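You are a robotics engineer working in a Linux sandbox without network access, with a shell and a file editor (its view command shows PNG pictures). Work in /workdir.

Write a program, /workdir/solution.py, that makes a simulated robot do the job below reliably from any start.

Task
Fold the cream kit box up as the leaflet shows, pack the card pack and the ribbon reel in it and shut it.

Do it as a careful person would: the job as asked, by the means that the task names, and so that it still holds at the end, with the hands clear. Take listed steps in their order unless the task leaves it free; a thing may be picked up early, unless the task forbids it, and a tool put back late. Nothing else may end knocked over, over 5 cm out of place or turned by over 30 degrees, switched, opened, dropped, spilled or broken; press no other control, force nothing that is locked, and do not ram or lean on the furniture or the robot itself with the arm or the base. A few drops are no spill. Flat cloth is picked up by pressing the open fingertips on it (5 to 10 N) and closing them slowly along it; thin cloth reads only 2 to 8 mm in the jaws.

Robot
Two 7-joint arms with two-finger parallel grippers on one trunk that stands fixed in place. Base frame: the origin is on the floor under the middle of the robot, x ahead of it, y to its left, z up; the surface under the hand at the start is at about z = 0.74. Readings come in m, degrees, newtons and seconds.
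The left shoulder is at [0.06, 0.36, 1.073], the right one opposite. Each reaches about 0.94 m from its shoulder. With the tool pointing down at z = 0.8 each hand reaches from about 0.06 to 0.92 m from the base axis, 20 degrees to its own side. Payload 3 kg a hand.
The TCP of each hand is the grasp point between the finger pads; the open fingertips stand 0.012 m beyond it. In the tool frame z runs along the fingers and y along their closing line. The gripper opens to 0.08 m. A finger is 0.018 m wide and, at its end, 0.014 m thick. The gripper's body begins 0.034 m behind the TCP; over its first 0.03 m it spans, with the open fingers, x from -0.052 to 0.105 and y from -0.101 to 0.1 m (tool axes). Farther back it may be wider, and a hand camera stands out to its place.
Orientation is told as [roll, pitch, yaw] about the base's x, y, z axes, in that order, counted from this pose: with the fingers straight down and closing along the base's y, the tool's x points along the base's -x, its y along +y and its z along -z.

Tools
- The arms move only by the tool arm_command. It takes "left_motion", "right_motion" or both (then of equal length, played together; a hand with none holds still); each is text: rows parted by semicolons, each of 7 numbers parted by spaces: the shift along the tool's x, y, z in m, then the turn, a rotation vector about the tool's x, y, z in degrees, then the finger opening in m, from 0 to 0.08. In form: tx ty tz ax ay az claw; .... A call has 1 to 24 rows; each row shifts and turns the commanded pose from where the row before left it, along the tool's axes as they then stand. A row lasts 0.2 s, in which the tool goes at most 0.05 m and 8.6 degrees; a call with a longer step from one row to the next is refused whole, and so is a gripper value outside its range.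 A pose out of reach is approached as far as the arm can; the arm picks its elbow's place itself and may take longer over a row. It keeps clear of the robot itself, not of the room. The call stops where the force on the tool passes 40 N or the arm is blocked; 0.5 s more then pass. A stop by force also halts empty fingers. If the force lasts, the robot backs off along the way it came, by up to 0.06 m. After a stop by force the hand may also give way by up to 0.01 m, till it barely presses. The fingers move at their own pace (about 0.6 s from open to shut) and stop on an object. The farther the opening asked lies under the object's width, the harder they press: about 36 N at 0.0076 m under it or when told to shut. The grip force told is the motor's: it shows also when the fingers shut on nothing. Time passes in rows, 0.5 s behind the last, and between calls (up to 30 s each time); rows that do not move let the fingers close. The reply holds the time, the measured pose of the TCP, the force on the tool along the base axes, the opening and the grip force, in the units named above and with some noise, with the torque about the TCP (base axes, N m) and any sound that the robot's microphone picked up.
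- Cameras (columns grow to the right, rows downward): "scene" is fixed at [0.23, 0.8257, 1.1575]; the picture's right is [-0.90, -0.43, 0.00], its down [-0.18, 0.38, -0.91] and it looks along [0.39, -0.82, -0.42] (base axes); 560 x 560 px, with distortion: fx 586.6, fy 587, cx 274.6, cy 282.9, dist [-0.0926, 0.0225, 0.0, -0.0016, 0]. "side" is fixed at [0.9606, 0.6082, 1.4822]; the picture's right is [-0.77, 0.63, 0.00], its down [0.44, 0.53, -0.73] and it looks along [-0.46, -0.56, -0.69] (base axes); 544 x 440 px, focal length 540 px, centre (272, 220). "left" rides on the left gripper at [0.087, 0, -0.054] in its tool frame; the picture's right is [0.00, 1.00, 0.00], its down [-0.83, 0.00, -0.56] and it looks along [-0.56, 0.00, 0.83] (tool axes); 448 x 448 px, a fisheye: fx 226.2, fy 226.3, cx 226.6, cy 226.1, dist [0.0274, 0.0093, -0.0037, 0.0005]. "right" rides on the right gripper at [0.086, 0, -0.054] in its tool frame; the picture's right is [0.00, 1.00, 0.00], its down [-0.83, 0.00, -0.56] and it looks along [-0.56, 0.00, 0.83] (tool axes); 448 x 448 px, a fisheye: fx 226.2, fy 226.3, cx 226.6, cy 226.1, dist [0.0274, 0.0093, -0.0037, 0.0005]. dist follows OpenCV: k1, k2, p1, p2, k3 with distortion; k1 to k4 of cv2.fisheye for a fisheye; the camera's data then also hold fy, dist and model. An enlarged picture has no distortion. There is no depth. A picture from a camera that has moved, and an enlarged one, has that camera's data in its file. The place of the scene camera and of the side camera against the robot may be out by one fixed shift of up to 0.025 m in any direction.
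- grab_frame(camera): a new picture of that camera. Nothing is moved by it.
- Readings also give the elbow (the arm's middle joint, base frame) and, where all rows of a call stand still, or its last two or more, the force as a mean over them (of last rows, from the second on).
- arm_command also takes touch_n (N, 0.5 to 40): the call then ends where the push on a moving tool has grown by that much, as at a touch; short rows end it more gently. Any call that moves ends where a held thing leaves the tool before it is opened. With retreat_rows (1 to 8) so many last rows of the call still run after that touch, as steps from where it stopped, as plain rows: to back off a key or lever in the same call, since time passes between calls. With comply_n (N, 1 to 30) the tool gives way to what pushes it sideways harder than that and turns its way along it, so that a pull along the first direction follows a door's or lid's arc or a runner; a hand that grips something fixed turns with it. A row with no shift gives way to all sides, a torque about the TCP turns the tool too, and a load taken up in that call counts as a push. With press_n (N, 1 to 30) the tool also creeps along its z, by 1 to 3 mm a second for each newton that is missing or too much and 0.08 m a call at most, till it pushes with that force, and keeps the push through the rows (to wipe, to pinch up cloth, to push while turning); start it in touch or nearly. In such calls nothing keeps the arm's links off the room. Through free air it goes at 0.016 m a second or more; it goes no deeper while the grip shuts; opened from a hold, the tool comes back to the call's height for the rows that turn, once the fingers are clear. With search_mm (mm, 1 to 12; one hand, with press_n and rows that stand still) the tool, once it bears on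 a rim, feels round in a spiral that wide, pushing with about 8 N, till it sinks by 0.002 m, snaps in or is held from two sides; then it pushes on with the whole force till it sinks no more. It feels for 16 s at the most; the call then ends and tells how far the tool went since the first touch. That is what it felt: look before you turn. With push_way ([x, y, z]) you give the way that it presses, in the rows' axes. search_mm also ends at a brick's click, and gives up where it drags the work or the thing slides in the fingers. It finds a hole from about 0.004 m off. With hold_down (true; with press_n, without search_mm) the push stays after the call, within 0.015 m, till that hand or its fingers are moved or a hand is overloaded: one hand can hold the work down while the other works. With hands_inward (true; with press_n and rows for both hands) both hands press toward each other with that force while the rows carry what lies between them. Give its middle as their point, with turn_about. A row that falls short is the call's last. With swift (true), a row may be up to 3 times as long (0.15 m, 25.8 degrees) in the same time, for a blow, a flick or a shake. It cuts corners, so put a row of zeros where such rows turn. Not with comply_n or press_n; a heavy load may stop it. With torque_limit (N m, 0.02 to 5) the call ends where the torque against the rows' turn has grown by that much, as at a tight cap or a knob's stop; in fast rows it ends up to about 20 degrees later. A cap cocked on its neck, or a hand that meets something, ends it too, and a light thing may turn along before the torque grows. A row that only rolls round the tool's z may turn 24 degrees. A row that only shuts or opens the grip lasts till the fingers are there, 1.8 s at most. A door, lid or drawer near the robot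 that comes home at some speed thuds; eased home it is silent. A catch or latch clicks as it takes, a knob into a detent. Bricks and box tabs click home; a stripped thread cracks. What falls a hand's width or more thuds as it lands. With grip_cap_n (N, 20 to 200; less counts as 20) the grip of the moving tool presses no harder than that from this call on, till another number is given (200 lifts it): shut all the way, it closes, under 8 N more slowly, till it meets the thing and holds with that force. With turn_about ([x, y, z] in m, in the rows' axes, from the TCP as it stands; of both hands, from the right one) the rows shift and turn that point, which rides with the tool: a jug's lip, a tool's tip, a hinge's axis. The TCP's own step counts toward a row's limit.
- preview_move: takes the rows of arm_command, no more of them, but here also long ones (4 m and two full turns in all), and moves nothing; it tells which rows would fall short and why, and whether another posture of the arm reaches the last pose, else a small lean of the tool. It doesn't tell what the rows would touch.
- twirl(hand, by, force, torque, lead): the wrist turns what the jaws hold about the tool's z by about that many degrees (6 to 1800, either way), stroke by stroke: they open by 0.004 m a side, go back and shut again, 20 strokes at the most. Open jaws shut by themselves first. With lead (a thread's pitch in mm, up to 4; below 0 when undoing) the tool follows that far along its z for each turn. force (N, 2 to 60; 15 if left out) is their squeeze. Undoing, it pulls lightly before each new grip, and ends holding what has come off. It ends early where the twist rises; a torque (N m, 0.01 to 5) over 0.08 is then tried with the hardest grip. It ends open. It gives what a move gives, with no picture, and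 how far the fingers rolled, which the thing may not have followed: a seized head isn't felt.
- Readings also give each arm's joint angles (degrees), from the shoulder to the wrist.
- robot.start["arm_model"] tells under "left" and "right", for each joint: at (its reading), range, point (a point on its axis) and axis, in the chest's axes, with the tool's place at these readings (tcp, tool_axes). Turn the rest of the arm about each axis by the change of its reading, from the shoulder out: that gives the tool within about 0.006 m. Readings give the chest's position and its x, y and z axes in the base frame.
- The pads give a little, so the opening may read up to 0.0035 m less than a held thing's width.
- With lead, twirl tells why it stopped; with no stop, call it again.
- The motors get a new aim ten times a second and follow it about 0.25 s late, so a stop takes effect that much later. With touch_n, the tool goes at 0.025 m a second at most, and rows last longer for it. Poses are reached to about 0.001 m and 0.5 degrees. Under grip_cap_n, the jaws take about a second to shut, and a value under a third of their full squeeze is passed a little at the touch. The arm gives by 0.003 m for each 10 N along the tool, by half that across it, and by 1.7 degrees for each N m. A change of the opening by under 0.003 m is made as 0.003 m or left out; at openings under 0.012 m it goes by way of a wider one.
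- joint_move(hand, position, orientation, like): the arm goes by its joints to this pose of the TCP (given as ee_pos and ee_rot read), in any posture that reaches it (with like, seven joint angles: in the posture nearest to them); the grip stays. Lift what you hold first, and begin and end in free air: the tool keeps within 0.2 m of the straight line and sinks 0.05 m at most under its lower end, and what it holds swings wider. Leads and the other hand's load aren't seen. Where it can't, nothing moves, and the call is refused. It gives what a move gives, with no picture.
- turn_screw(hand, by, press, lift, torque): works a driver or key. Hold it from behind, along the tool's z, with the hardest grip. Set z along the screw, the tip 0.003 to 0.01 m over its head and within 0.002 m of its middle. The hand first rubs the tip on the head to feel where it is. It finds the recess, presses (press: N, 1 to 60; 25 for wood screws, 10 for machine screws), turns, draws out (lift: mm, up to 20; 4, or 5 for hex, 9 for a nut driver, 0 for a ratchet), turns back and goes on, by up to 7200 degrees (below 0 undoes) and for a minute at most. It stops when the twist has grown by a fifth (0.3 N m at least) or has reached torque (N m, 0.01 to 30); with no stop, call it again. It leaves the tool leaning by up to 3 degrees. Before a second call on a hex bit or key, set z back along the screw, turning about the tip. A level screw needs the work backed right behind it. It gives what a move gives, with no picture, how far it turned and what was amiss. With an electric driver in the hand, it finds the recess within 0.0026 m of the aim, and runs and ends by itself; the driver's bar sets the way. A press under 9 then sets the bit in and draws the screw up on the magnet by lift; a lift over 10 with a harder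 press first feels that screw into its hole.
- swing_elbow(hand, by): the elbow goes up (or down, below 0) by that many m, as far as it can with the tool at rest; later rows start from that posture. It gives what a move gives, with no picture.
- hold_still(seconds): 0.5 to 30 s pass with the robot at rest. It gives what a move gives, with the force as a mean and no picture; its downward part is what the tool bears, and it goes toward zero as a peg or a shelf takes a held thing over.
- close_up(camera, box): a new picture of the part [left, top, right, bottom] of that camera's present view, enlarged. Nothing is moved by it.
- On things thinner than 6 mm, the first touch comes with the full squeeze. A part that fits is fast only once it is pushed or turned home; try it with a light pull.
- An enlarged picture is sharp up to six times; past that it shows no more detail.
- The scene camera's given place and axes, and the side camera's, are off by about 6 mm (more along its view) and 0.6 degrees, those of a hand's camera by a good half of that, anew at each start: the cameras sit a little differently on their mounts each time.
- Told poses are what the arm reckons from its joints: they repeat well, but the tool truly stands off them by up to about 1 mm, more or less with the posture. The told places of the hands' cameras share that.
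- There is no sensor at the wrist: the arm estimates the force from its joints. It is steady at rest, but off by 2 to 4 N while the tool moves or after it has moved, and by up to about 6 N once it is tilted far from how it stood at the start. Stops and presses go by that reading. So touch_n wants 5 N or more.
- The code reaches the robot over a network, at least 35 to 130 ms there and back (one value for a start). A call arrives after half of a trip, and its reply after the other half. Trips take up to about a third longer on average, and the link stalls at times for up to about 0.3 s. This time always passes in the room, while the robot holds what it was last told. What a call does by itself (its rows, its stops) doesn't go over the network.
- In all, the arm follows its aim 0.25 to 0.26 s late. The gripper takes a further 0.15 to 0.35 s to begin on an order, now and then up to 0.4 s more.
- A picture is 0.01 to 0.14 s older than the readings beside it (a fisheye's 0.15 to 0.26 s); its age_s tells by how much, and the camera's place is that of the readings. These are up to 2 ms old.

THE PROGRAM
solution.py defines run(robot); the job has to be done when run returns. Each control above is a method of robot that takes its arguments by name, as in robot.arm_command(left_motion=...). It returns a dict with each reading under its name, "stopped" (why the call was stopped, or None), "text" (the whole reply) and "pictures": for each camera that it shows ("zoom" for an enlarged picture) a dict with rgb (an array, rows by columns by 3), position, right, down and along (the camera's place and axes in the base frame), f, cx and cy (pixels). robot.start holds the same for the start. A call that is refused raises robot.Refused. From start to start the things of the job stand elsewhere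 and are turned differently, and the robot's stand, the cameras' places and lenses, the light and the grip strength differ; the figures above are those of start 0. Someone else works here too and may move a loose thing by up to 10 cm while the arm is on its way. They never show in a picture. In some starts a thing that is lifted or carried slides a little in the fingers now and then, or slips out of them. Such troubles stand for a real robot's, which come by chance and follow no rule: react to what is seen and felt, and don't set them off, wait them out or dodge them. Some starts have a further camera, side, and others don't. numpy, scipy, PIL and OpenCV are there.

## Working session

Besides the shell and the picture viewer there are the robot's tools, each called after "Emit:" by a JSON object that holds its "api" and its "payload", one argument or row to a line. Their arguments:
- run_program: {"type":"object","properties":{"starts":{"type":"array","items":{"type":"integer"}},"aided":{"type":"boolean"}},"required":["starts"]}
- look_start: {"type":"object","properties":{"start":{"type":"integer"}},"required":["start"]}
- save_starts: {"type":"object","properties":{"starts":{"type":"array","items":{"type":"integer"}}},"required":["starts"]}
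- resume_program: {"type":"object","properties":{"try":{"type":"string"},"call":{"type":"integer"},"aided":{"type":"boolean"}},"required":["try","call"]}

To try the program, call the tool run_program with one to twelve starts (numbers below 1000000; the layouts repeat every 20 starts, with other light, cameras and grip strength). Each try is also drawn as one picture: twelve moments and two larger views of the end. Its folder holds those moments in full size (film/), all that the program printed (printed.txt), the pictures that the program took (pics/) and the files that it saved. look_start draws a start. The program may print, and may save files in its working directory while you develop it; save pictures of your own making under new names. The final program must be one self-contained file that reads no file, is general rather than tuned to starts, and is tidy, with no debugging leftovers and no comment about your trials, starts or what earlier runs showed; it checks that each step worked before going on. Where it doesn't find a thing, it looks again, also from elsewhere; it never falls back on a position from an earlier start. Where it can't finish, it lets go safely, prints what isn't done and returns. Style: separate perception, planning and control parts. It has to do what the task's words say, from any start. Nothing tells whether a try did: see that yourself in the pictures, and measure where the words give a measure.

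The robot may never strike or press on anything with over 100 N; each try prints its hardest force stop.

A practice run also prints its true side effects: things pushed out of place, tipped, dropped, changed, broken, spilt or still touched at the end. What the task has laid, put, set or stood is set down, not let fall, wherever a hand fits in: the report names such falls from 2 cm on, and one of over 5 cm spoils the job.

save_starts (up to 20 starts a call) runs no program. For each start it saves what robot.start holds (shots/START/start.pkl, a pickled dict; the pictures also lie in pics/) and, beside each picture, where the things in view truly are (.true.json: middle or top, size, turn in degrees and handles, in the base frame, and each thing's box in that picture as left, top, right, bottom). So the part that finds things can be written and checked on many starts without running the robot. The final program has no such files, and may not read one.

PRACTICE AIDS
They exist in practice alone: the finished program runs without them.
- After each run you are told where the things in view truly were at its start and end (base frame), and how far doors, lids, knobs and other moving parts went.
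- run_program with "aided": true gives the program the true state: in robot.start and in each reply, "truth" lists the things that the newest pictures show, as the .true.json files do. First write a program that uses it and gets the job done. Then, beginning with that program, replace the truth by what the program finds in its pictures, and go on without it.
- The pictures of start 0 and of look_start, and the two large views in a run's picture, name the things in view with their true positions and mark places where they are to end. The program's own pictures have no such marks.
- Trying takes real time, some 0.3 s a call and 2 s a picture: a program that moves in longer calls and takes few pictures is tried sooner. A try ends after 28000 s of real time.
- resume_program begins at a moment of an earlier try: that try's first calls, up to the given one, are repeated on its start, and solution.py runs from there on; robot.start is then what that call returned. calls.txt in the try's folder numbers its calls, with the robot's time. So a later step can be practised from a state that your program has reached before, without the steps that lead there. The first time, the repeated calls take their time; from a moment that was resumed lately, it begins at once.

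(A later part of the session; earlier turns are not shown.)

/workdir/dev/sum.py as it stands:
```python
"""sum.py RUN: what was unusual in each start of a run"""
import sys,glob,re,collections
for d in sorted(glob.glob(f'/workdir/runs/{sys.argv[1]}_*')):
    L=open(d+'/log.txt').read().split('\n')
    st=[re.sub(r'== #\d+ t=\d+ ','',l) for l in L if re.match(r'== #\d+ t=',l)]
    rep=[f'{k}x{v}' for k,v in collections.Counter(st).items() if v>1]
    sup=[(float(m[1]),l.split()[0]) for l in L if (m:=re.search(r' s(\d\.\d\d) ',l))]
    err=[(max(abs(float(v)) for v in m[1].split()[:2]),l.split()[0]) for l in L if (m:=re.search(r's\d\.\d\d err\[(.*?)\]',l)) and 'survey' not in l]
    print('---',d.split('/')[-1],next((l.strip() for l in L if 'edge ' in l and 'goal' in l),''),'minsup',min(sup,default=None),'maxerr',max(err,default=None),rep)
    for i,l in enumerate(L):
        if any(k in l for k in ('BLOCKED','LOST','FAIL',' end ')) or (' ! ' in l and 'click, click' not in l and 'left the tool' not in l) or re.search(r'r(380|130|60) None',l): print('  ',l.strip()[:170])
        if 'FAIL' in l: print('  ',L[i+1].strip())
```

Emit:
{"api": "run_program", "payload": {
  "starts": [1,5,8,9,10],
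  "aided": true
}}

```text
start 1: the program ran to its end; ended at 1402 s after 699 calls; force stops 3, the hardest at 43 N; side effects: none; picture: runs/084_start1/film.png
truly, at the start (base frame, m): cream kit box middle [0.539, 0.065, 0.741], turned -14.0 degrees; card pack middle [0.54, -0.22, 0.756], turned -98.0 degrees; cream kit box inside top [0.539, 0.067, 0.743], turned -14.0 degrees; ribbon reel middle [0.668, -0.245, 0.756], turned -101.0 degrees; cream kit box back wall middle [0.561, 0.156, 0.741], turned to -0.0 degrees (shut 90.0, open 0.0); cream kit box left back ear middle [0.451, 0.182, 0.741], turned to 0.0 degrees (shut 90.0, open 0.0); cream kit box lid middle [0.582, 0.241, 0.741], turned to -0.0 degrees (shut 90.0, open 0.0); cream kit box left side middle [0.429, 0.092, 0.741], turned to -0.0 degrees (shut 90.0, open 0.0); cream kit box left lid wing middle [0.484, 0.269, 0.741], turned to 0.0 degrees (shut 90.0, open 0.0); cream kit box right back ear middle [0.671, 0.128, 0.741], turned to 0.0 degrees (shut 90.0, open 0.0); cream kit box right side middle [0.649, 0.038, 0.741], turned to -0.0 degrees (shut 90.0, open 0.0); cream kit box right lid wing middle [0.682, 0.22, 0.741], turned to 0.0 degrees (shut 90.0, open 0.0); goods board middle [0.609, -0.233, 0.744], turned -101.0 degrees; cream kit box front wall middle [0.516, -0.025, 0.741], turned to -0.0 degrees (shut 90.0, open 0.0); cream kit box lid flap middle [0.602, 0.322, 0.741], turned to 0.0 degrees (shut 90.0, open 0.0); leaflet middle [0.818, 0.127, 0.873], turned -95.0 degrees
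truly, at the end (base frame, m): cream kit box middle [0.482, 0.081, 0.741], turned 0.0 degrees; card pack middle [0.504, 0.086, 0.751], turned 0.0 degrees; cream kit box inside top [0.482, 0.083, 0.743], turned 0.0 degrees; ribbon reel middle [0.439, 0.086, 0.751], turned -101.0 degrees; cream kit box wall top middle [0.482, 0.018, 0.795], turned to 77.8 degrees (shut 90.0, open 0.0); cream kit box front wall middle [0.482, 0.015, 0.768], turned to 89.6 degrees (shut 90.0, open 0.0); cream kit box inner wall middle [0.482, 0.022, 0.77], turned to 101.2 degrees (shut 90.0, open 0.0); cream kit box lid flap middle [0.482, 0.026, 0.769], turned to 86.1 degrees (shut 90.0, open 0.0); cream kit box left front ear middle [0.425, 0.018, 0.768], turned to 89.6 degrees (shut 90.0, open 0.0); cream kit box right front ear middle [0.54, 0.018, 0.768], turned to 89.6 degrees (shut 90.0, open 0.0); cream kit box lid middle [0.482, 0.088, 0.793], turned to 93.7 degrees (shut 90.0, open 0.0); cream kit box left lid wing middle [0.4, 0.086, 0.773], turned to 88.0 degrees (shut 90.0, open 0.0); cream kit box right lid wing middle [0.565, 0.086, 0.773], turned to 88.4 degrees (shut 90.0, open 0.0); cream kit box left side middle [0.396, 0.082, 0.768], turned to 89.5 degrees (shut 90.0, open 0.0); cream kit box right side middle [0.569, 0.081, 0.768], turned to 89.5 degrees (shut 90.0, open 0.0); cream kit box back wall middle [0.483, 0.149, 0.768], turned to 87.7 degrees (shut 90.0, open 0.0)
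truly, parts that move: cream kit box back wall turns from 90 (shut) to 0 (open) degrees: -0 at the start, -11.8 to 87.7 on the way, 87.7 at the end; cream kit box left back ear turns from 90 (shut) to 0 (open) degrees: 0 at the start, -20.5 to 146.1 on the way, 89.6 at the end; cream kit box lid turns from 90 (shut) to 0 (open) degrees: -0 at the start, -1.6 to 93.7 on the way, 93.7 at the end; cream kit box left side turns from 90 (shut) to 0 (open) degrees: -0 at the start, -0 to 145.2 on the way, 89.5 at the end; cream kit box left lid wing turns from 90 (shut) to 0 (open) degrees: 0 at the start, 0 to 147.5 on the way, 88 at the end; cream kit box right back ear turns from 90 (shut) to 0 (open) degrees: 0 at the start, -18.8 to 142.6 on the way, 89.6 at the end; cream kit box right side turns from 90 (shut) to 0 (open) degrees: -0 at the start, -0 to 144.6 on the way, 89.5 at the end; cream kit box right lid wing turns from 90 (shut) to 0 (open) degrees: 0 at the start, 0 to 148.5 on the way, 88.4 at the end

start 5: the program ran to its end; ended at 1057 s after 537 calls; force stops 0; side effects: none; picture: runs/084_start5/film.png
truly, at the start (base frame, m): cream kit box middle [0.504, 0.095, 0.741], turned 27.0 degrees; card pack middle [0.47, -0.202, 0.756], turned -73.0 degrees; cream kit box inside top [0.503, 0.096, 0.743], turned 27.0 degrees; ribbon reel middle [0.596, -0.17, 0.756], turned -76.0 degrees; leaflet middle [0.819, 0.069, 0.873], turned -90.0 degrees; cream kit box right side middle [0.605, 0.146, 0.741], turned to -0.0 degrees (shut 90.0, open 0.0); cream kit box right back ear middle [0.563, 0.228, 0.741], turned to 0.0 degrees (shut 90.0, open 0.0); cream kit box right front ear middle [0.646, 0.063, 0.741], turned to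 -0.0 degrees (shut 90.0, open 0.0); goods board middle [0.537, -0.185, 0.744], turned -76.0 degrees; cream kit box right lid wing middle [0.512, 0.305, 0.741], turned to 0.0 degrees (shut 90.0, open 0.0); cream kit box back wall middle [0.462, 0.178, 0.741], turned to -0.0 degrees (shut 90.0, open 0.0); cream kit box front wall middle [0.546, 0.011, 0.741], turned to -0.0 degrees (shut 90.0, open 0.0); cream kit box wall top middle [0.559, -0.015, 0.741], turned to -0.0 degrees (shut 90.0, open 0.0); cream kit box inner wall middle [0.572, -0.042, 0.741], turned to 0.0 degrees (shut 90.0, open 0.0); cream kit box left front ear middle [0.444, -0.039, 0.741], turned to -0.0 degrees (shut 90.0, open 0.0); cream kit box lid middle [0.422, 0.257, 0.741], turned to -0.0 degrees (shut 90.0, open 0.0)
truly, at the end (base frame, m): cream kit box middle [0.48, 0.089, 0.741], turned 1.0 degrees; card pack middle [0.502, 0.092, 0.751], turned 1.0 degrees; cream kit box inside top [0.48, 0.091, 0.743], turned 1.0 degrees; ribbon reel middle [0.436, 0.094, 0.751], turned -76.0 degrees; cream kit box wall top middle [0.482, 0.026, 0.795], turned to 78.4 degrees (shut 90.0, open 0.0); cream kit box front wall middle [0.482, 0.022, 0.768], turned to 89.6 degrees (shut 90.0, open 0.0); cream kit box inner wall middle [0.482, 0.029, 0.77], turned to 100.7 degrees (shut 90.0, open 0.0); cream kit box lid flap middle [0.482, 0.034, 0.77], turned to 86.3 degrees (shut 90.0, open 0.0); cream kit box left front ear middle [0.424, 0.024, 0.768], turned to 89.6 degrees (shut 90.0, open 0.0); cream kit box right front ear middle [0.539, 0.027, 0.768], turned to 89.6 degrees (shut 90.0, open 0.0); cream kit box lid middle [0.48, 0.096, 0.793], turned to 93.5 degrees (shut 90.0, open 0.0); cream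 kit box left lid wing middle [0.398, 0.092, 0.773], turned to 88.0 degrees (shut 90.0, open 0.0); cream kit box right lid wing middle [0.563, 0.095, 0.773], turned to 88.5 degrees (shut 90.0, open 0.0); cream kit box left side middle [0.394, 0.087, 0.768], turned to 89.5 degrees (shut 90.0, open 0.0); cream kit box right side middle [0.567, 0.091, 0.768], turned to 89.5 degrees (shut 90.0, open 0.0); cream kit box back wall middle [0.479, 0.157, 0.768], turned to 87.7 degrees (shut 90.0, open 0.0)
truly, parts that move: cream kit box right side turns from 90 (shut) to 0 (open) degrees: -0 at the start, -0 to 144.5 on the way, 89.5 at the end; cream kit box right back ear turns from 90 (shut) to 0 (open) degrees: 0 at the start, -18.5 to 142 on the way, 89.5 at the end; cream kit box right front ear turns from 90 (shut) to 0 (open) degrees: -0 at the start, -18.3 to 144.5 on the way, 89.6 at the end; cream kit box right lid wing turns from 90 (shut) to 0 (open) degrees: 0 at the start, 0 to 148.8 on the way, 88.5 at the end; cream kit box back wall turns from 90 (shut) to 0 (open) degrees: -0 at the start, -5.3 to 87.7 on the way, 87.7 at the end; cream kit box front wall turns from 90 (shut) to 0 (open) degrees: -0 at the start, -0.2 to 90.5 on the way, 89.6 at the end; cream kit box wall top turns from 90 (shut) to 0 (open) degrees: -0 at the start, -0.1 to 80.3 on the way, 78.4 at the end; cream kit box inner wall turns from 90 (shut) to 0 (open) degrees: 0 at the start, 0 to 126.1 on the way, 100.7 at the end

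start 8: the program ran to its end; ended at 1179 s after 587 calls; force stops 5, the hardest at 41 N; side effects: none; picture: runs/084_start8/film.png
truly, at the start (base frame, m): cream kit box middle [0.398, 0.003, 0.741], turned 12.0 degrees; card pack middle [0.353, -0.31, 0.756], turned -81.0 degrees; cream kit box inside top [0.398, 0.005, 0.743], turned 12.0 degrees; ribbon reel middle [0.482, -0.296, 0.756], turned -84.0 degrees; cream kit box right side middle [0.509, 0.026, 0.741], turned to -0.0 degrees (shut 90.0, open 0.0); cream kit box right back ear middle [0.49, 0.116, 0.741], turned to 0.0 degrees (shut 90.0, open 0.0); cream kit box back wall middle [0.379, 0.094, 0.741], turned to -0.0 degrees (shut 90.0, open 0.0); cream kit box right front ear middle [0.528, -0.065, 0.741], turned to -0.0 degrees (shut 90.0, open 0.0); cream kit box right lid wing middle [0.461, 0.204, 0.741], turned to 0.0 degrees (shut 90.0, open 0.0); cream kit box front wall middle [0.417, -0.088, 0.741], turned to -0.0 degrees (shut 90.0, open 0.0); cream kit box lid middle [0.362, 0.18, 0.741], turned to -0.0 degrees (shut 90.0, open 0.0); cream kit box wall top middle [0.423, -0.118, 0.741], turned to -0.0 degrees (shut 90.0, open 0.0); leaflet middle [0.75, 0.063, 0.873], turned -86.0 degrees; cream kit box left side middle [0.287, -0.02, 0.741], turned to -0.0 degrees (shut 90.0, open 0.0); cream kit box inner wall middle [0.429, -0.147, 0.741], turned to -0.0 degrees (shut 90.0, open 0.0); cream kit box left back ear middle [0.269, 0.071, 0.741], turned to 0.0 degrees (shut 90.0, open 0.0)
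truly, at the end (base frame, m): cream kit box middle [0.449, 0.104, 0.741], turned 1.0 degrees; card pack middle [0.474, 0.109, 0.751], turned 1.0 degrees; cream kit box inside top [0.449, 0.105, 0.743], turned 1.0 degrees; ribbon reel middle [0.405, 0.105, 0.751], turned -82.0 degrees; cream kit box wall top middle [0.449, 0.04, 0.794], turned to 93.2 degrees (shut 90.0, open 0.0); cream kit box front wall middle [0.449, 0.037, 0.768], turned to 89.5 degrees (shut 90.0, open 0.0); cream kit box inner wall middle [0.449, 0.044, 0.768], turned to 86.0 degrees (shut 90.0, open 0.0); cream kit box right front ear middle [0.507, 0.041, 0.768], turned to 89.6 degrees (shut 90.0, open 0.0); cream kit box lid flap middle [0.448, 0.18, 0.916], turned to 56.6 degrees (shut 90.0, open 0.0); cream kit box left front ear middle [0.393, 0.04, 0.767], turned to 89.6 degrees (shut 90.0, open 0.0); cream kit box lid middle [0.447, 0.202, 0.844], turned to 42.4 degrees (shut 90.0, open 0.0); cream kit box right side middle [0.535, 0.105, 0.768], turned to 89.6 degrees (shut 90.0, open 0.0); cream kit box left side middle [0.363, 0.103, 0.768], turned to 91.4 degrees (shut 90.0, open 0.0); cream kit box left lid wing middle [0.366, 0.181, 0.846], turned to 90.6 degrees (shut 90.0, open 0.0); cream kit box right lid wing middle [0.533, 0.183, 0.846], turned to 79.6 degrees (shut 90.0, open 0.0); cream kit box right back ear middle [0.505, 0.169, 0.768], turned to 86.8 degrees (shut 90.0, open 0.0)
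truly, parts that move: cream kit box right side turns from 90 (shut) to 0 (open) degrees: -0 at the start, -0 to 143.1 on the way, 89.6 at the end; cream kit box right back ear turns from 90 (shut) to 0 (open) degrees: 0 at the start, -14.4 to 144.5 on the way, 86.8 at the end; cream kit box back wall turns from 90 (shut) to 0 (open) degrees: -0 at the start, -1.3 to 90.5 on the way, 50.1 at the end; cream kit box right front ear turns from 90 (shut) to 0 (open) degrees: -0 at the start, -14.2 to 143.3 on the way, 89.6 at the end; cream kit box right lid wing turns from 90 (shut) to 0 (open) degrees: 0 at the start, 0 to 147.4 on the way, 79.6 at the end; cream kit box front wall turns from 90 (shut) to 0 (open) degrees: -0 at the start, -0.3 to 90.5 on the way, 89.5 at the end; cream kit box lid turns from 90 (shut) to 0 (open) degrees: -0 at the start, -1.6 to 74.1 on the way, 42.4 at the end; cream kit box wall top turns from 90 (shut) to 0 (open) degrees: -0 at the start, -0 to 98.1 on the way, 93.2 at the end

start 9: the program ran to its end; ended at 7 s after 10 calls; force stops 0; side effects: none; picture: runs/084_start9/film.png
truly, at the start (base frame, m): cream kit box middle [0.632, 0.091, 0.741], turned -21.0 degrees; card pack middle [0.678, -0.216, 0.756], turned 104.0 degrees; cream kit box inside top [0.633, 0.093, 0.743], turned -21.0 degrees; ribbon reel middle [0.55, -0.24, 0.756], turned 101.0 degrees; goods board middle [0.609, -0.229, 0.744], turned 101.0 degrees; cream kit box left side middle [0.527, 0.132, 0.741], turned to -0.0 degrees (shut 90.0, open 0.0); cream kit box left front ear middle [0.494, 0.045, 0.741], turned to -0.0 degrees (shut 90.0, open 0.0); cream kit box left back ear middle [0.56, 0.218, 0.741], turned to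 0.0 degrees (shut 90.0, open 0.0); cream kit box front wall middle [0.599, 0.004, 0.741], turned to -0.0 degrees (shut 90.0, open 0.0); cream kit box inner wall middle [0.578, -0.051, 0.741], turned to -0.0 degrees (shut 90.0, open 0.0); cream kit box back wall middle [0.666, 0.178, 0.741], turned to -0.0 degrees (shut 90.0, open 0.0); cream kit box wall top middle [0.588, -0.024, 0.741], turned to -0.0 degrees (shut 90.0, open 0.0); cream kit box left lid wing middle [0.603, 0.3, 0.741], turned to 0.0 degrees (shut 90.0, open 0.0); cream kit box lid middle [0.697, 0.261, 0.741], turned to -0.0 degrees (shut 90.0, open 0.0); cream kit box right front ear middle [0.705, -0.036, 0.741], turned to -0.0 degrees (shut 90.0, open 0.0); cream kit box right side middle [0.738, 0.051, 0.741], turned to -0.0 degrees (shut 90.0, open 0.0)
truly, at the end (base frame, m): cream kit box middle [0.632, 0.091, 0.741], turned -21.0 degrees; card pack middle [0.678, -0.216, 0.756], turned 104.0 degrees; cream kit box inside top [0.633, 0.093, 0.743], turned -21.0 degrees; ribbon reel middle [0.55, -0.24, 0.756], turned 101.0 degrees; cream kit box left back ear middle [0.56, 0.218, 0.741], turned to 0.0 degrees (shut 90.0, open 0.0); cream kit box inner wall middle [0.578, -0.051, 0.741], turned to -0.0 degrees (shut 90.0, open 0.0); cream kit box left side middle [0.527, 0.132, 0.741], turned to -0.0 degrees (shut 90.0, open 0.0); cream kit box left lid wing middle [0.603, 0.3, 0.741], turned to 0.0 degrees (shut 90.0, open 0.0); cream kit box wall top middle [0.588, -0.024, 0.741], turned to -0.0 degrees (shut 90.0, open 0.0); cream kit box left front ear middle [0.494, 0.045, 0.741], turned to -0.0 degrees (shut 90.0, open 0.0); goods board middle [0.609, -0.229, 0.744], turned 101.0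 degrees; cream kit box front wall middle [0.599, 0.004, 0.741], turned to -0.0 degrees (shut 90.0, open 0.0); cream kit box back wall middle [0.666, 0.178, 0.741], turned to -0.0 degrees (shut 90.0, open 0.0); cream kit box lid middle [0.697, 0.261, 0.741], turned to -0.0 degrees (shut 90.0, open 0.0); cream kit box right front ear middle [0.705, -0.036, 0.741], turned to -0.0 degrees (shut 90.0, open 0.0); cream kit box lid flap middle [0.727, 0.338, 0.741], turned to 0.0 degrees (shut 90.0, open 0.0)
truly, parts that move: cream kit box left side turns from 90 (shut) to 0 (open) degrees: -0 at the start, -0 to -0 on the way, -0 at the end; cream kit box left front ear turns from 90 (shut) to 0 (open) degrees: -0 at the start, -0 to -0 on the way, -0 at the end; cream kit box left back ear turns from 90 (shut) to 0 (open) degrees: 0 at the start, 0 to 0 on the way, 0 at the end; cream kit box front wall turns from 90 (shut) to 0 (open) degrees: -0 at the start, -0 to -0 on the way, -0 at the end; cream kit box inner wall turns from 90 (shut) to 0 (open) degrees: -0 at the start, -0 to -0 on the way, -0 at the end; cream kit box back wall turns from 90 (shut) to 0 (open) degrees: -0 at the start, -0 to -0 on the way, -0 at the end; cream kit box wall top turns from 90 (shut) to 0 (open) degrees: -0 at the start, -0 to -0 on the way, -0 at the end; cream kit box left lid wing turns from 90 (shut) to 0 (open) degrees: 0 at the start, 0 to 0 on the way, 0 at the end

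start 10: the program ran to its end; ended at 97 s after 69 calls; force stops 0; side effects: none; picture: runs/084_start10/film.png
truly, at the start (base frame, m): cream kit box middle [0.414, 0.158, 0.741], turned 13.0 degrees; card pack middle [0.528, -0.162, 0.756], turned 99.0 degrees; cream kit box inside top [0.414, 0.159, 0.743], turned 13.0 degrees; ribbon reel middle [0.399, -0.175, 0.756], turned 96.0 degrees; cream kit box right side middle [0.524, 0.184, 0.741], turned to -0.0 degrees (shut 90.0, open 0.0); cream kit box right back ear middle [0.503, 0.274, 0.741], turned to 0.0 degrees (shut 90.0, open 0.0); cream kit box right front ear middle [0.545, 0.094, 0.741], turned to -0.0 degrees (shut 90.0, open 0.0); cream kit box back wall middle [0.393, 0.249, 0.741], turned to -0.0 degrees (shut 90.0, open 0.0); cream kit box front wall middle [0.436, 0.067, 0.741], turned to -0.0 degrees (shut 90.0, open 0.0); goods board middle [0.459, -0.169, 0.744], turned 96.0 degrees; cream kit box right lid wing middle [0.47, 0.361, 0.741], turned to 0.0 degrees (shut 90.0, open 0.0); leaflet middle [0.789, 0.089, 0.873], turned -102.0 degrees; cream kit box wall top middle [0.443, 0.038, 0.741], turned to -0.0 degrees (shut 90.0, open 0.0); cream kit box inner wall middle [0.449, 0.009, 0.741], turned to -0.0 degrees (shut 90.0, open 0.0); cream kit box lid middle [0.372, 0.334, 0.741], turned to -0.0 degrees (shut 90.0, open 0.0); cream kit box left side middle [0.304, 0.132, 0.741], turned to -0.0 degrees (shut 90.0, open 0.0)
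truly, at the end (base frame, m): cream kit box middle [0.414, 0.158, 0.741], turned 13.0 degrees; card pack middle [0.528, -0.162, 0.756], turned 99.0 degrees; cream kit box inside top [0.414, 0.159, 0.743], turned 13.0 degrees; ribbon reel middle [0.399, -0.175, 0.756], turned 96.0 degrees; cream kit box wall top middle [0.443, 0.038, 0.741], turned to -0.0 degrees (shut 90.0, open 0.0); cream kit box front wall middle [0.436, 0.067, 0.741], turned to -0.0 degrees (shut 90.0, open 0.0); cream kit box inner wall middle [0.449, 0.009, 0.741], turned to -0.0 degrees (shut 90.0, open 0.0); cream kit box left front ear middle [0.326, 0.042, 0.741], turned to -0.0 degrees (shut 90.0, open 0.0); cream kit box right front ear middle [0.545, 0.094, 0.741], turned to -0.0 degrees (shut 90.0, open 0.0); cream kit box lid flap middle [0.353, 0.415, 0.741], turned to 0.0 degrees (shut 90.0, open 0.0); cream kit box lid middle [0.372, 0.334, 0.741], turned to -0.0 degrees (shut 90.0, open 0.0); cream kit box left side middle [0.304, 0.132, 0.741], turned to -0.0 degrees (shut 90.0, open 0.0); cream kit box right side middle [0.524, 0.184, 0.741], turned to -0.0 degrees (shut 90.0, open 0.0); cream kit box left lid wing middle [0.273, 0.314, 0.741], turned to 0.0 degrees (shut 90.0, open 0.0); cream kit box right lid wing middle [0.47, 0.361, 0.741], turned to 0.0 degrees (shut 90.0, open 0.0); cream kit box back wall middle [0.393, 0.249, 0.741], turned to -0.0 degrees (shut 90.0, open 0.0)
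truly, parts that move: cream kit box right side turns from 90 (shut) to 0 (open) degrees: -0 at the start, -0 to -0 on the way, -0 at the end; cream kit box right back ear turns from 90 (shut) to 0 (open) degrees: 0 at the start, 0 to 0 on the way, 0 at the end; cream kit box right front ear turns from 90 (shut) to 0 (open) degrees: -0 at the start, -0 to -0 on the way, -0 at the end; cream kit box back wall turns from 90 (shut) to 0 (open) degrees: -0 at the start, -0 to -0 on the way, -0 at the end; cream kit box front wall turns from 90 (shut) to 0 (open) degrees: -0 at the start, -0 to -0 on the way, -0 at the end; cream kit box right lid wing turns from 90 (shut) to 0 (open) degrees: 0 at the start, 0 to 0 on the way, 0 at the end; cream kit box wall top turns from 90 (shut) to 0 (open) degrees: -0 at the start, -0 to -0 on the way, -0 at the end; cream kit box inner wall turns from 90 (shut) to 0 (open) degrees: -0 at the start, -0 to -0 on the way, -0 at the end
```

```bash
cd /workdir; python dev/sum.py 084
```

```text
--- 084_start1 edge 326.0 goal [485.  90.   0.] minsup (0.54, '#545') maxerr (3.0, '#115') ['roll the front wall in and lock its tabsx4', "fold the lid's near wingx2"]
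   #242 ! stopped in row 3 (left hand): the force on the tool passed its limit at 40 N (the readings are from after the stop); the commanded pose is now the measured one
   BLOCKED #242 stopped in row 3 (left hand): the force on the tool passed i ['lock_front_wall:1491', 'astride:1456', 'insist:1149']
   #274 ! stopped in row 2 (right hand): the force on the tool passed its limit at 43 N (the readings are from after the stop); the commanded pose is now the measured one
   BLOCKED #274 stopped in row 2 (right hand): the force on the tool passed  ['lock_front_wall:1494', 'lock_tabs:1474', 'press_tabs:1462', 'insist:1149']
   #506 look LOST (482.8,88.8,0.7) FW=90 WT=80 IW=99 ns=89 nfe=90 nbe=86 fs=89 ffe=90 fbe=84 fw=85
   BLOCKED #506 the box is not where it was ['fold_near_wing:1508', 'bite_and_sweep:1326', 'bite:1292', 'look:1228']
   #622 ! stopped in row 2 (right hand): the force on the tool passed its limit at 40 N (the readings are from after the stop); the commanded pose is now the measured one
   == #699 end (482.4,81.3,-0.3) FW=90 WT=78 IW=101 BW=88 L=94 F=86 ns=90 nfe=90 nbe=90 nw=88 fs=90 ffe=90 fbe=90 fw=88
--- 084_start10 edge 227.0 goal [485. 110.   0.] minsup (0.55, '#3') maxerr (1.2, '#68') ['slide the blank within easy reachx5']
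   #21 ! left hand out of reach, approached as far as the arm can: row 10 (row 10: joint 2, 4 at its end (1 is at the shoulder); short by 0.012 m and 6.0 degrees)
   BLOCKED #21 out of reach ['slide_blank:1375']
   #32 ! left hand out of reach, approached as far as the arm can: row 10 (row 10: joint 2, 4 at its end (1 is at the shoulder); short by 0.011 m and 6.0 degrees)
   BLOCKED #32 out of reach ['slide_blank:1375']
   #41 ! left hand out of reach, approached as far as the arm can: row 10 (row 10: joint 2, 4 at its end (1 is at the shoulder); short by 0.012 m and 6.0 degrees)
   BLOCKED #41 out of reach ['slide_blank:1375']
   #50 ! left hand out of reach, approached as far as the arm can: row 10 (row 10: joint 2, 4 at its end (1 is at the shoulder); short by 0.012 m and 6.0 degrees)
   BLOCKED #50 out of reach ['slide_blank:1375']
   #60 ! left hand out of reach, approached as far as the arm can: row 10 (row 10: joint 2, 4 at its end (1 is at the shoulder); short by 0.011 m and 6.0 degrees)
   BLOCKED #60 out of reach ['slide_blank:1375']
   FAIL #68 Unfinished('it did not work in 5 attempts') ['carry_out:1681']
   (414.0,157.9,13.3)
--- 084_start5 edge 326.0 goal [485.  90.   0.] minsup (0.54, '#372') maxerr (2.9, '#305') ["fold the lid's near wingx2"]
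   #347 look LOST (479.0,97.4,1.8) FW=90 WT=79 IW=100 ns=89 nfe=90 nbe=86 fs=89 ffe=90 fbe=83 fw=81
   BLOCKED #347 the box is not where it was ['fold_near_wing:1508', 'bite_and_sweep:1326', 'bite:1292', 'look:1228']
   == #537 end (480.4,89.1,1.2) FW=90 WT=78 IW=101 BW=88 L=94 F=86 ns=90 nfe=90 nbe=90 nw=88 fs=90 ffe=90 fbe=90 fw=88
--- 084_start8 edge 227.0 goal [475.  90.   3.] minsup (0.61, '#516') maxerr (3.5, '#526') ['shut the lidx5']
   #137 ! stopped in row 2 (left hand): the force on the tool passed its limit at 40 N (the readings are from after the stop); the commanded pose is now the measured one
   #493 ! stopped in row 5 (left hand): the force on the tool passed its limit at 41 N (the readings are from after the stop); the commanded pose is now the measured one
   BLOCKED #493 stopped in row 5 (left hand): the force on the tool passed i ['shut_lid:1633']
   #509 look LOST (455.0,99.9,6.8) FW=90 WT=91 IW=88 BW=49 L=40 F=56 ns=89 nfe=90 nbe=87 nw=90 fs=89 ffe=90 fbe=86 fw=88
   BLOCKED #509 the box is not where it was ['shut_lid:1622', 'look:1228']
   #535 ! stopped in row 4 (left hand): the force on the tool passed its limit at 41 N (the readings are from after the stop); the commanded pose is now the measured one
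   BLOCKED #535 stopped in row 4 (left hand): the force on the tool passed i ['shut_lid:1633']
   #555 ! stopped in row 5 (left hand): the force on the tool passed its limit at 40 N (the readings are from after the stop); the commanded pose is now the measured one
   BLOCKED #555 stopped in row 5 (left hand): the force on the tool passed i ['shut_lid:1626']
   #577 ! stopped in row 10 (left hand): the force on the tool passed its limit at 41 N (the readings are from after the stop); the commanded pose is now the measured one
   BLOCKED #577 stopped in row 10 (left hand): the force on the tool passed  ['shut_lid:1626']
   FAIL #586 Unfinished('it did not work in 5 attempts') ['carry_out:1681']
   (448.4,103.8,0.8) FW=90 WT=93 IW=86 BW=50 L=42 F=57 ns=91 nfe=90 nbe=89 nw=91 fs=90 ffe=90 fbe=87 fw=80
--- 084_start9  minsup None maxerr None []
   #3 survey LOST (632.0,91.4,-21.0)
   #6 survey LOST (632.0,91.4,-21.0)
   #9 survey LOST (632.0,91.4,-21.0)
   FAIL #9 Unfinished('the flat box is out of sight') ['survey:1362']
   (632.0,91.4,-21.0)
```

```bash
cd /workdir; wc -l src/*.py solution.py; python dev/sum.py 084 | head -150
```

```text
   175 src/a_geometry.py
   443 src/b_perception.py
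   341 src/c_planning.py
   218 src/d_arms.py
   520 src/e_job.py
    60 src/x_hook.py
    34 src/y_see.py
    38 src/y_truth.py
  1794 solution.py
  3623 total
--- 084_start1 edge 326.0 goal [485.  90.   0.] minsup (0.54, '#545') maxerr (3.0, '#115') ['roll the front wall in and lock its tabsx4', "fold the lid's near wingx2"]
   #242 ! stopped in row 3 (left hand): the force on the tool passed its limit at 40 N (the readings are from after the stop); the commanded pose is now the measured one
   BLOCKED #242 stopped in row 3 (left hand): the force on the tool passed i ['lock_front_wall:1491', 'astride:1456', 'insist:1149']
   #274 ! stopped in row 2 (right hand): the force on the tool passed its limit at 43 N (the readings are from after the stop); the commanded pose is now the measured one
   BLOCKED #274 stopped in row 2 (right hand): the force on the tool passed  ['lock_front_wall:1494', 'lock_tabs:1474', 'press_tabs:1462', 'insist:1149']
   #506 look LOST (482.8,88.8,0.7) FW=90 WT=80 IW=99 ns=89 nfe=90 nbe=86 fs=89 ffe=90 fbe=84 fw=85
   BLOCKED #506 the box is not where it was ['fold_near_wing:1508', 'bite_and_sweep:1326', 'bite:1292', 'look:1228']
   #622 ! stopped in row 2 (right hand): the force on the tool passed its limit at 40 N (the readings are from after the stop); the commanded pose is now the measured one
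   == #699 end (482.4,81.3,-0.3) FW=90 WT=78 IW=101 BW=88 L=94 F=86 ns=90 nfe=90 nbe=90 nw=88 fs=90 ffe=90 fbe=90 fw=88
--- 084_start10 edge 227.0 goal [485. 110.   0.] minsup (0.55, '#3') maxerr (1.2, '#68') ['slide the blank within easy reachx5']
   #21 ! left hand out of reach, approached as far as the arm can: row 10 (row 10: joint 2, 4 at its end (1 is at the shoulder); short by 0.012 m and 6.0 degrees)
   BLOCKED #21 out of reach ['slide_blank:1375']
   #32 ! left hand out of reach, approached as far as the arm can: row 10 (row 10: joint 2, 4 at its end (1 is at the shoulder); short by 0.011 m and 6.0 degrees)
   BLOCKED #32 out of reach ['slide_blank:1375']
   #41 ! left hand out of reach, approached as far as the arm can: row 10 (row 10: joint 2, 4 at its end (1 is at the shoulder); short by 0.012 m and 6.0 degrees)
   BLOCKED #41 out of reach ['slide_blank:1375']
   #50 ! left hand out of reach, approached as far as the arm can: row 10 (row 10: joint 2, 4 at its end (1 is at the shoulder); short by 0.012 m and 6.0 degrees)
   BLOCKED #50 out of reach ['slide_blank:1375']
   #60 ! left hand out of reach, approached as far as the arm can: row 10 (row 10: joint 2, 4 at its end (1 is at the shoulder); short by 0.011 m and 6.0 degrees)
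   BLOCKED #60 out of reach ['slide_blank:1375']
   FAIL #68 Unfinished('it did not work in 5 attempts') ['carry_out:1681']
   (414.0,157.9,13.3)
--- 084_start5 edge 326.0 goal [485.  90.   0.] minsup (0.54, '#372') maxerr (2.9, '#305') ["fold the lid's near wingx2"]
   #347 look LOST (479.0,97.4,1.8) FW=90 WT=79 IW=100 ns=89 nfe=90 nbe=86 fs=89 ffe=90 fbe=83 fw=81
   BLOCKED #347 the box is not where it was ['fold_near_wing:1508', 'bite_and_sweep:1326', 'bite:1292', 'look:1228']
   == #537 end (480.4,89.1,1.2) FW=90 WT=78 IW=101 BW=88 L=94 F=86 ns=90 nfe=90 nbe=90 nw=88 fs=90 ffe=90 fbe=90 fw=88
--- 084_start8 edge 227.0 goal [475.  90.   3.] minsup (0.61, '#516') maxerr (3.5, '#526') ['shut the lidx5']
   #137 ! stopped in row 2 (left hand): the force on the tool passed its limit at 40 N (the readings are from after the stop); the commanded pose is now the measured one
   #493 ! stopped in row 5 (left hand): the force on the tool passed its limit at 41 N (the readings are from after the stop); the commanded pose is now the measured one
   BLOCKED #493 stopped in row 5 (left hand): the force on the tool passed i ['shut_lid:1633']
   #509 look LOST (455.0,99.9,6.8) FW=90 WT=91 IW=88 BW=49 L=40 F=56 ns=89 nfe=90 nbe=87 nw=90 fs=89 ffe=90 fbe=86 fw=88
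   BLOCKED #509 the box is not where it was ['shut_lid:1622', 'look:1228']
   #535 ! stopped in row 4 (left hand): the force on the tool passed its limit at 41 N (the readings are from after the stop); the commanded pose is now the measured one
   BLOCKED #535 stopped in row 4 (left hand): the force on the tool passed i ['shut_lid:1633']
   #555 ! stopped in row 5 (left hand): the force on the tool passed its limit at 40 N (the readings are from after the stop); the commanded pose is now the measured one
   BLOCKED #555 stopped in row 5 (left hand): the force on the tool passed i ['shut_lid:1626']
   #577 ! stopped in row 10 (left hand): the force on the tool passed its limit at 41 N (the readings are from after the stop); the commanded pose is now the measured one
   BLOCKED #577 stopped in row 10 (left hand): the force on the tool passed  ['shut_lid:1626']
   FAIL #586 Unfinished('it did not work in 5 attempts') ['carry_out:1681']
   (448.4,103.8,0.8) FW=90 WT=93 IW=86 BW=50 L=42 F=57 ns=91 nfe=90 nbe=89 nw=91 fs=90 ffe=90 fbe=87 fw=80
--- 084_start9  minsup None maxerr None []
   #3 survey LOST (632.0,91.4,-21.0)
   #6 survey LOST (632.0,91.4,-21.0)
   #9 survey LOST (632.0,91.4,-21.0)
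   FAIL #9 Unfinished('the flat box is out of sight') ['survey:1362']
   (632.0,91.4,-21.0)
```

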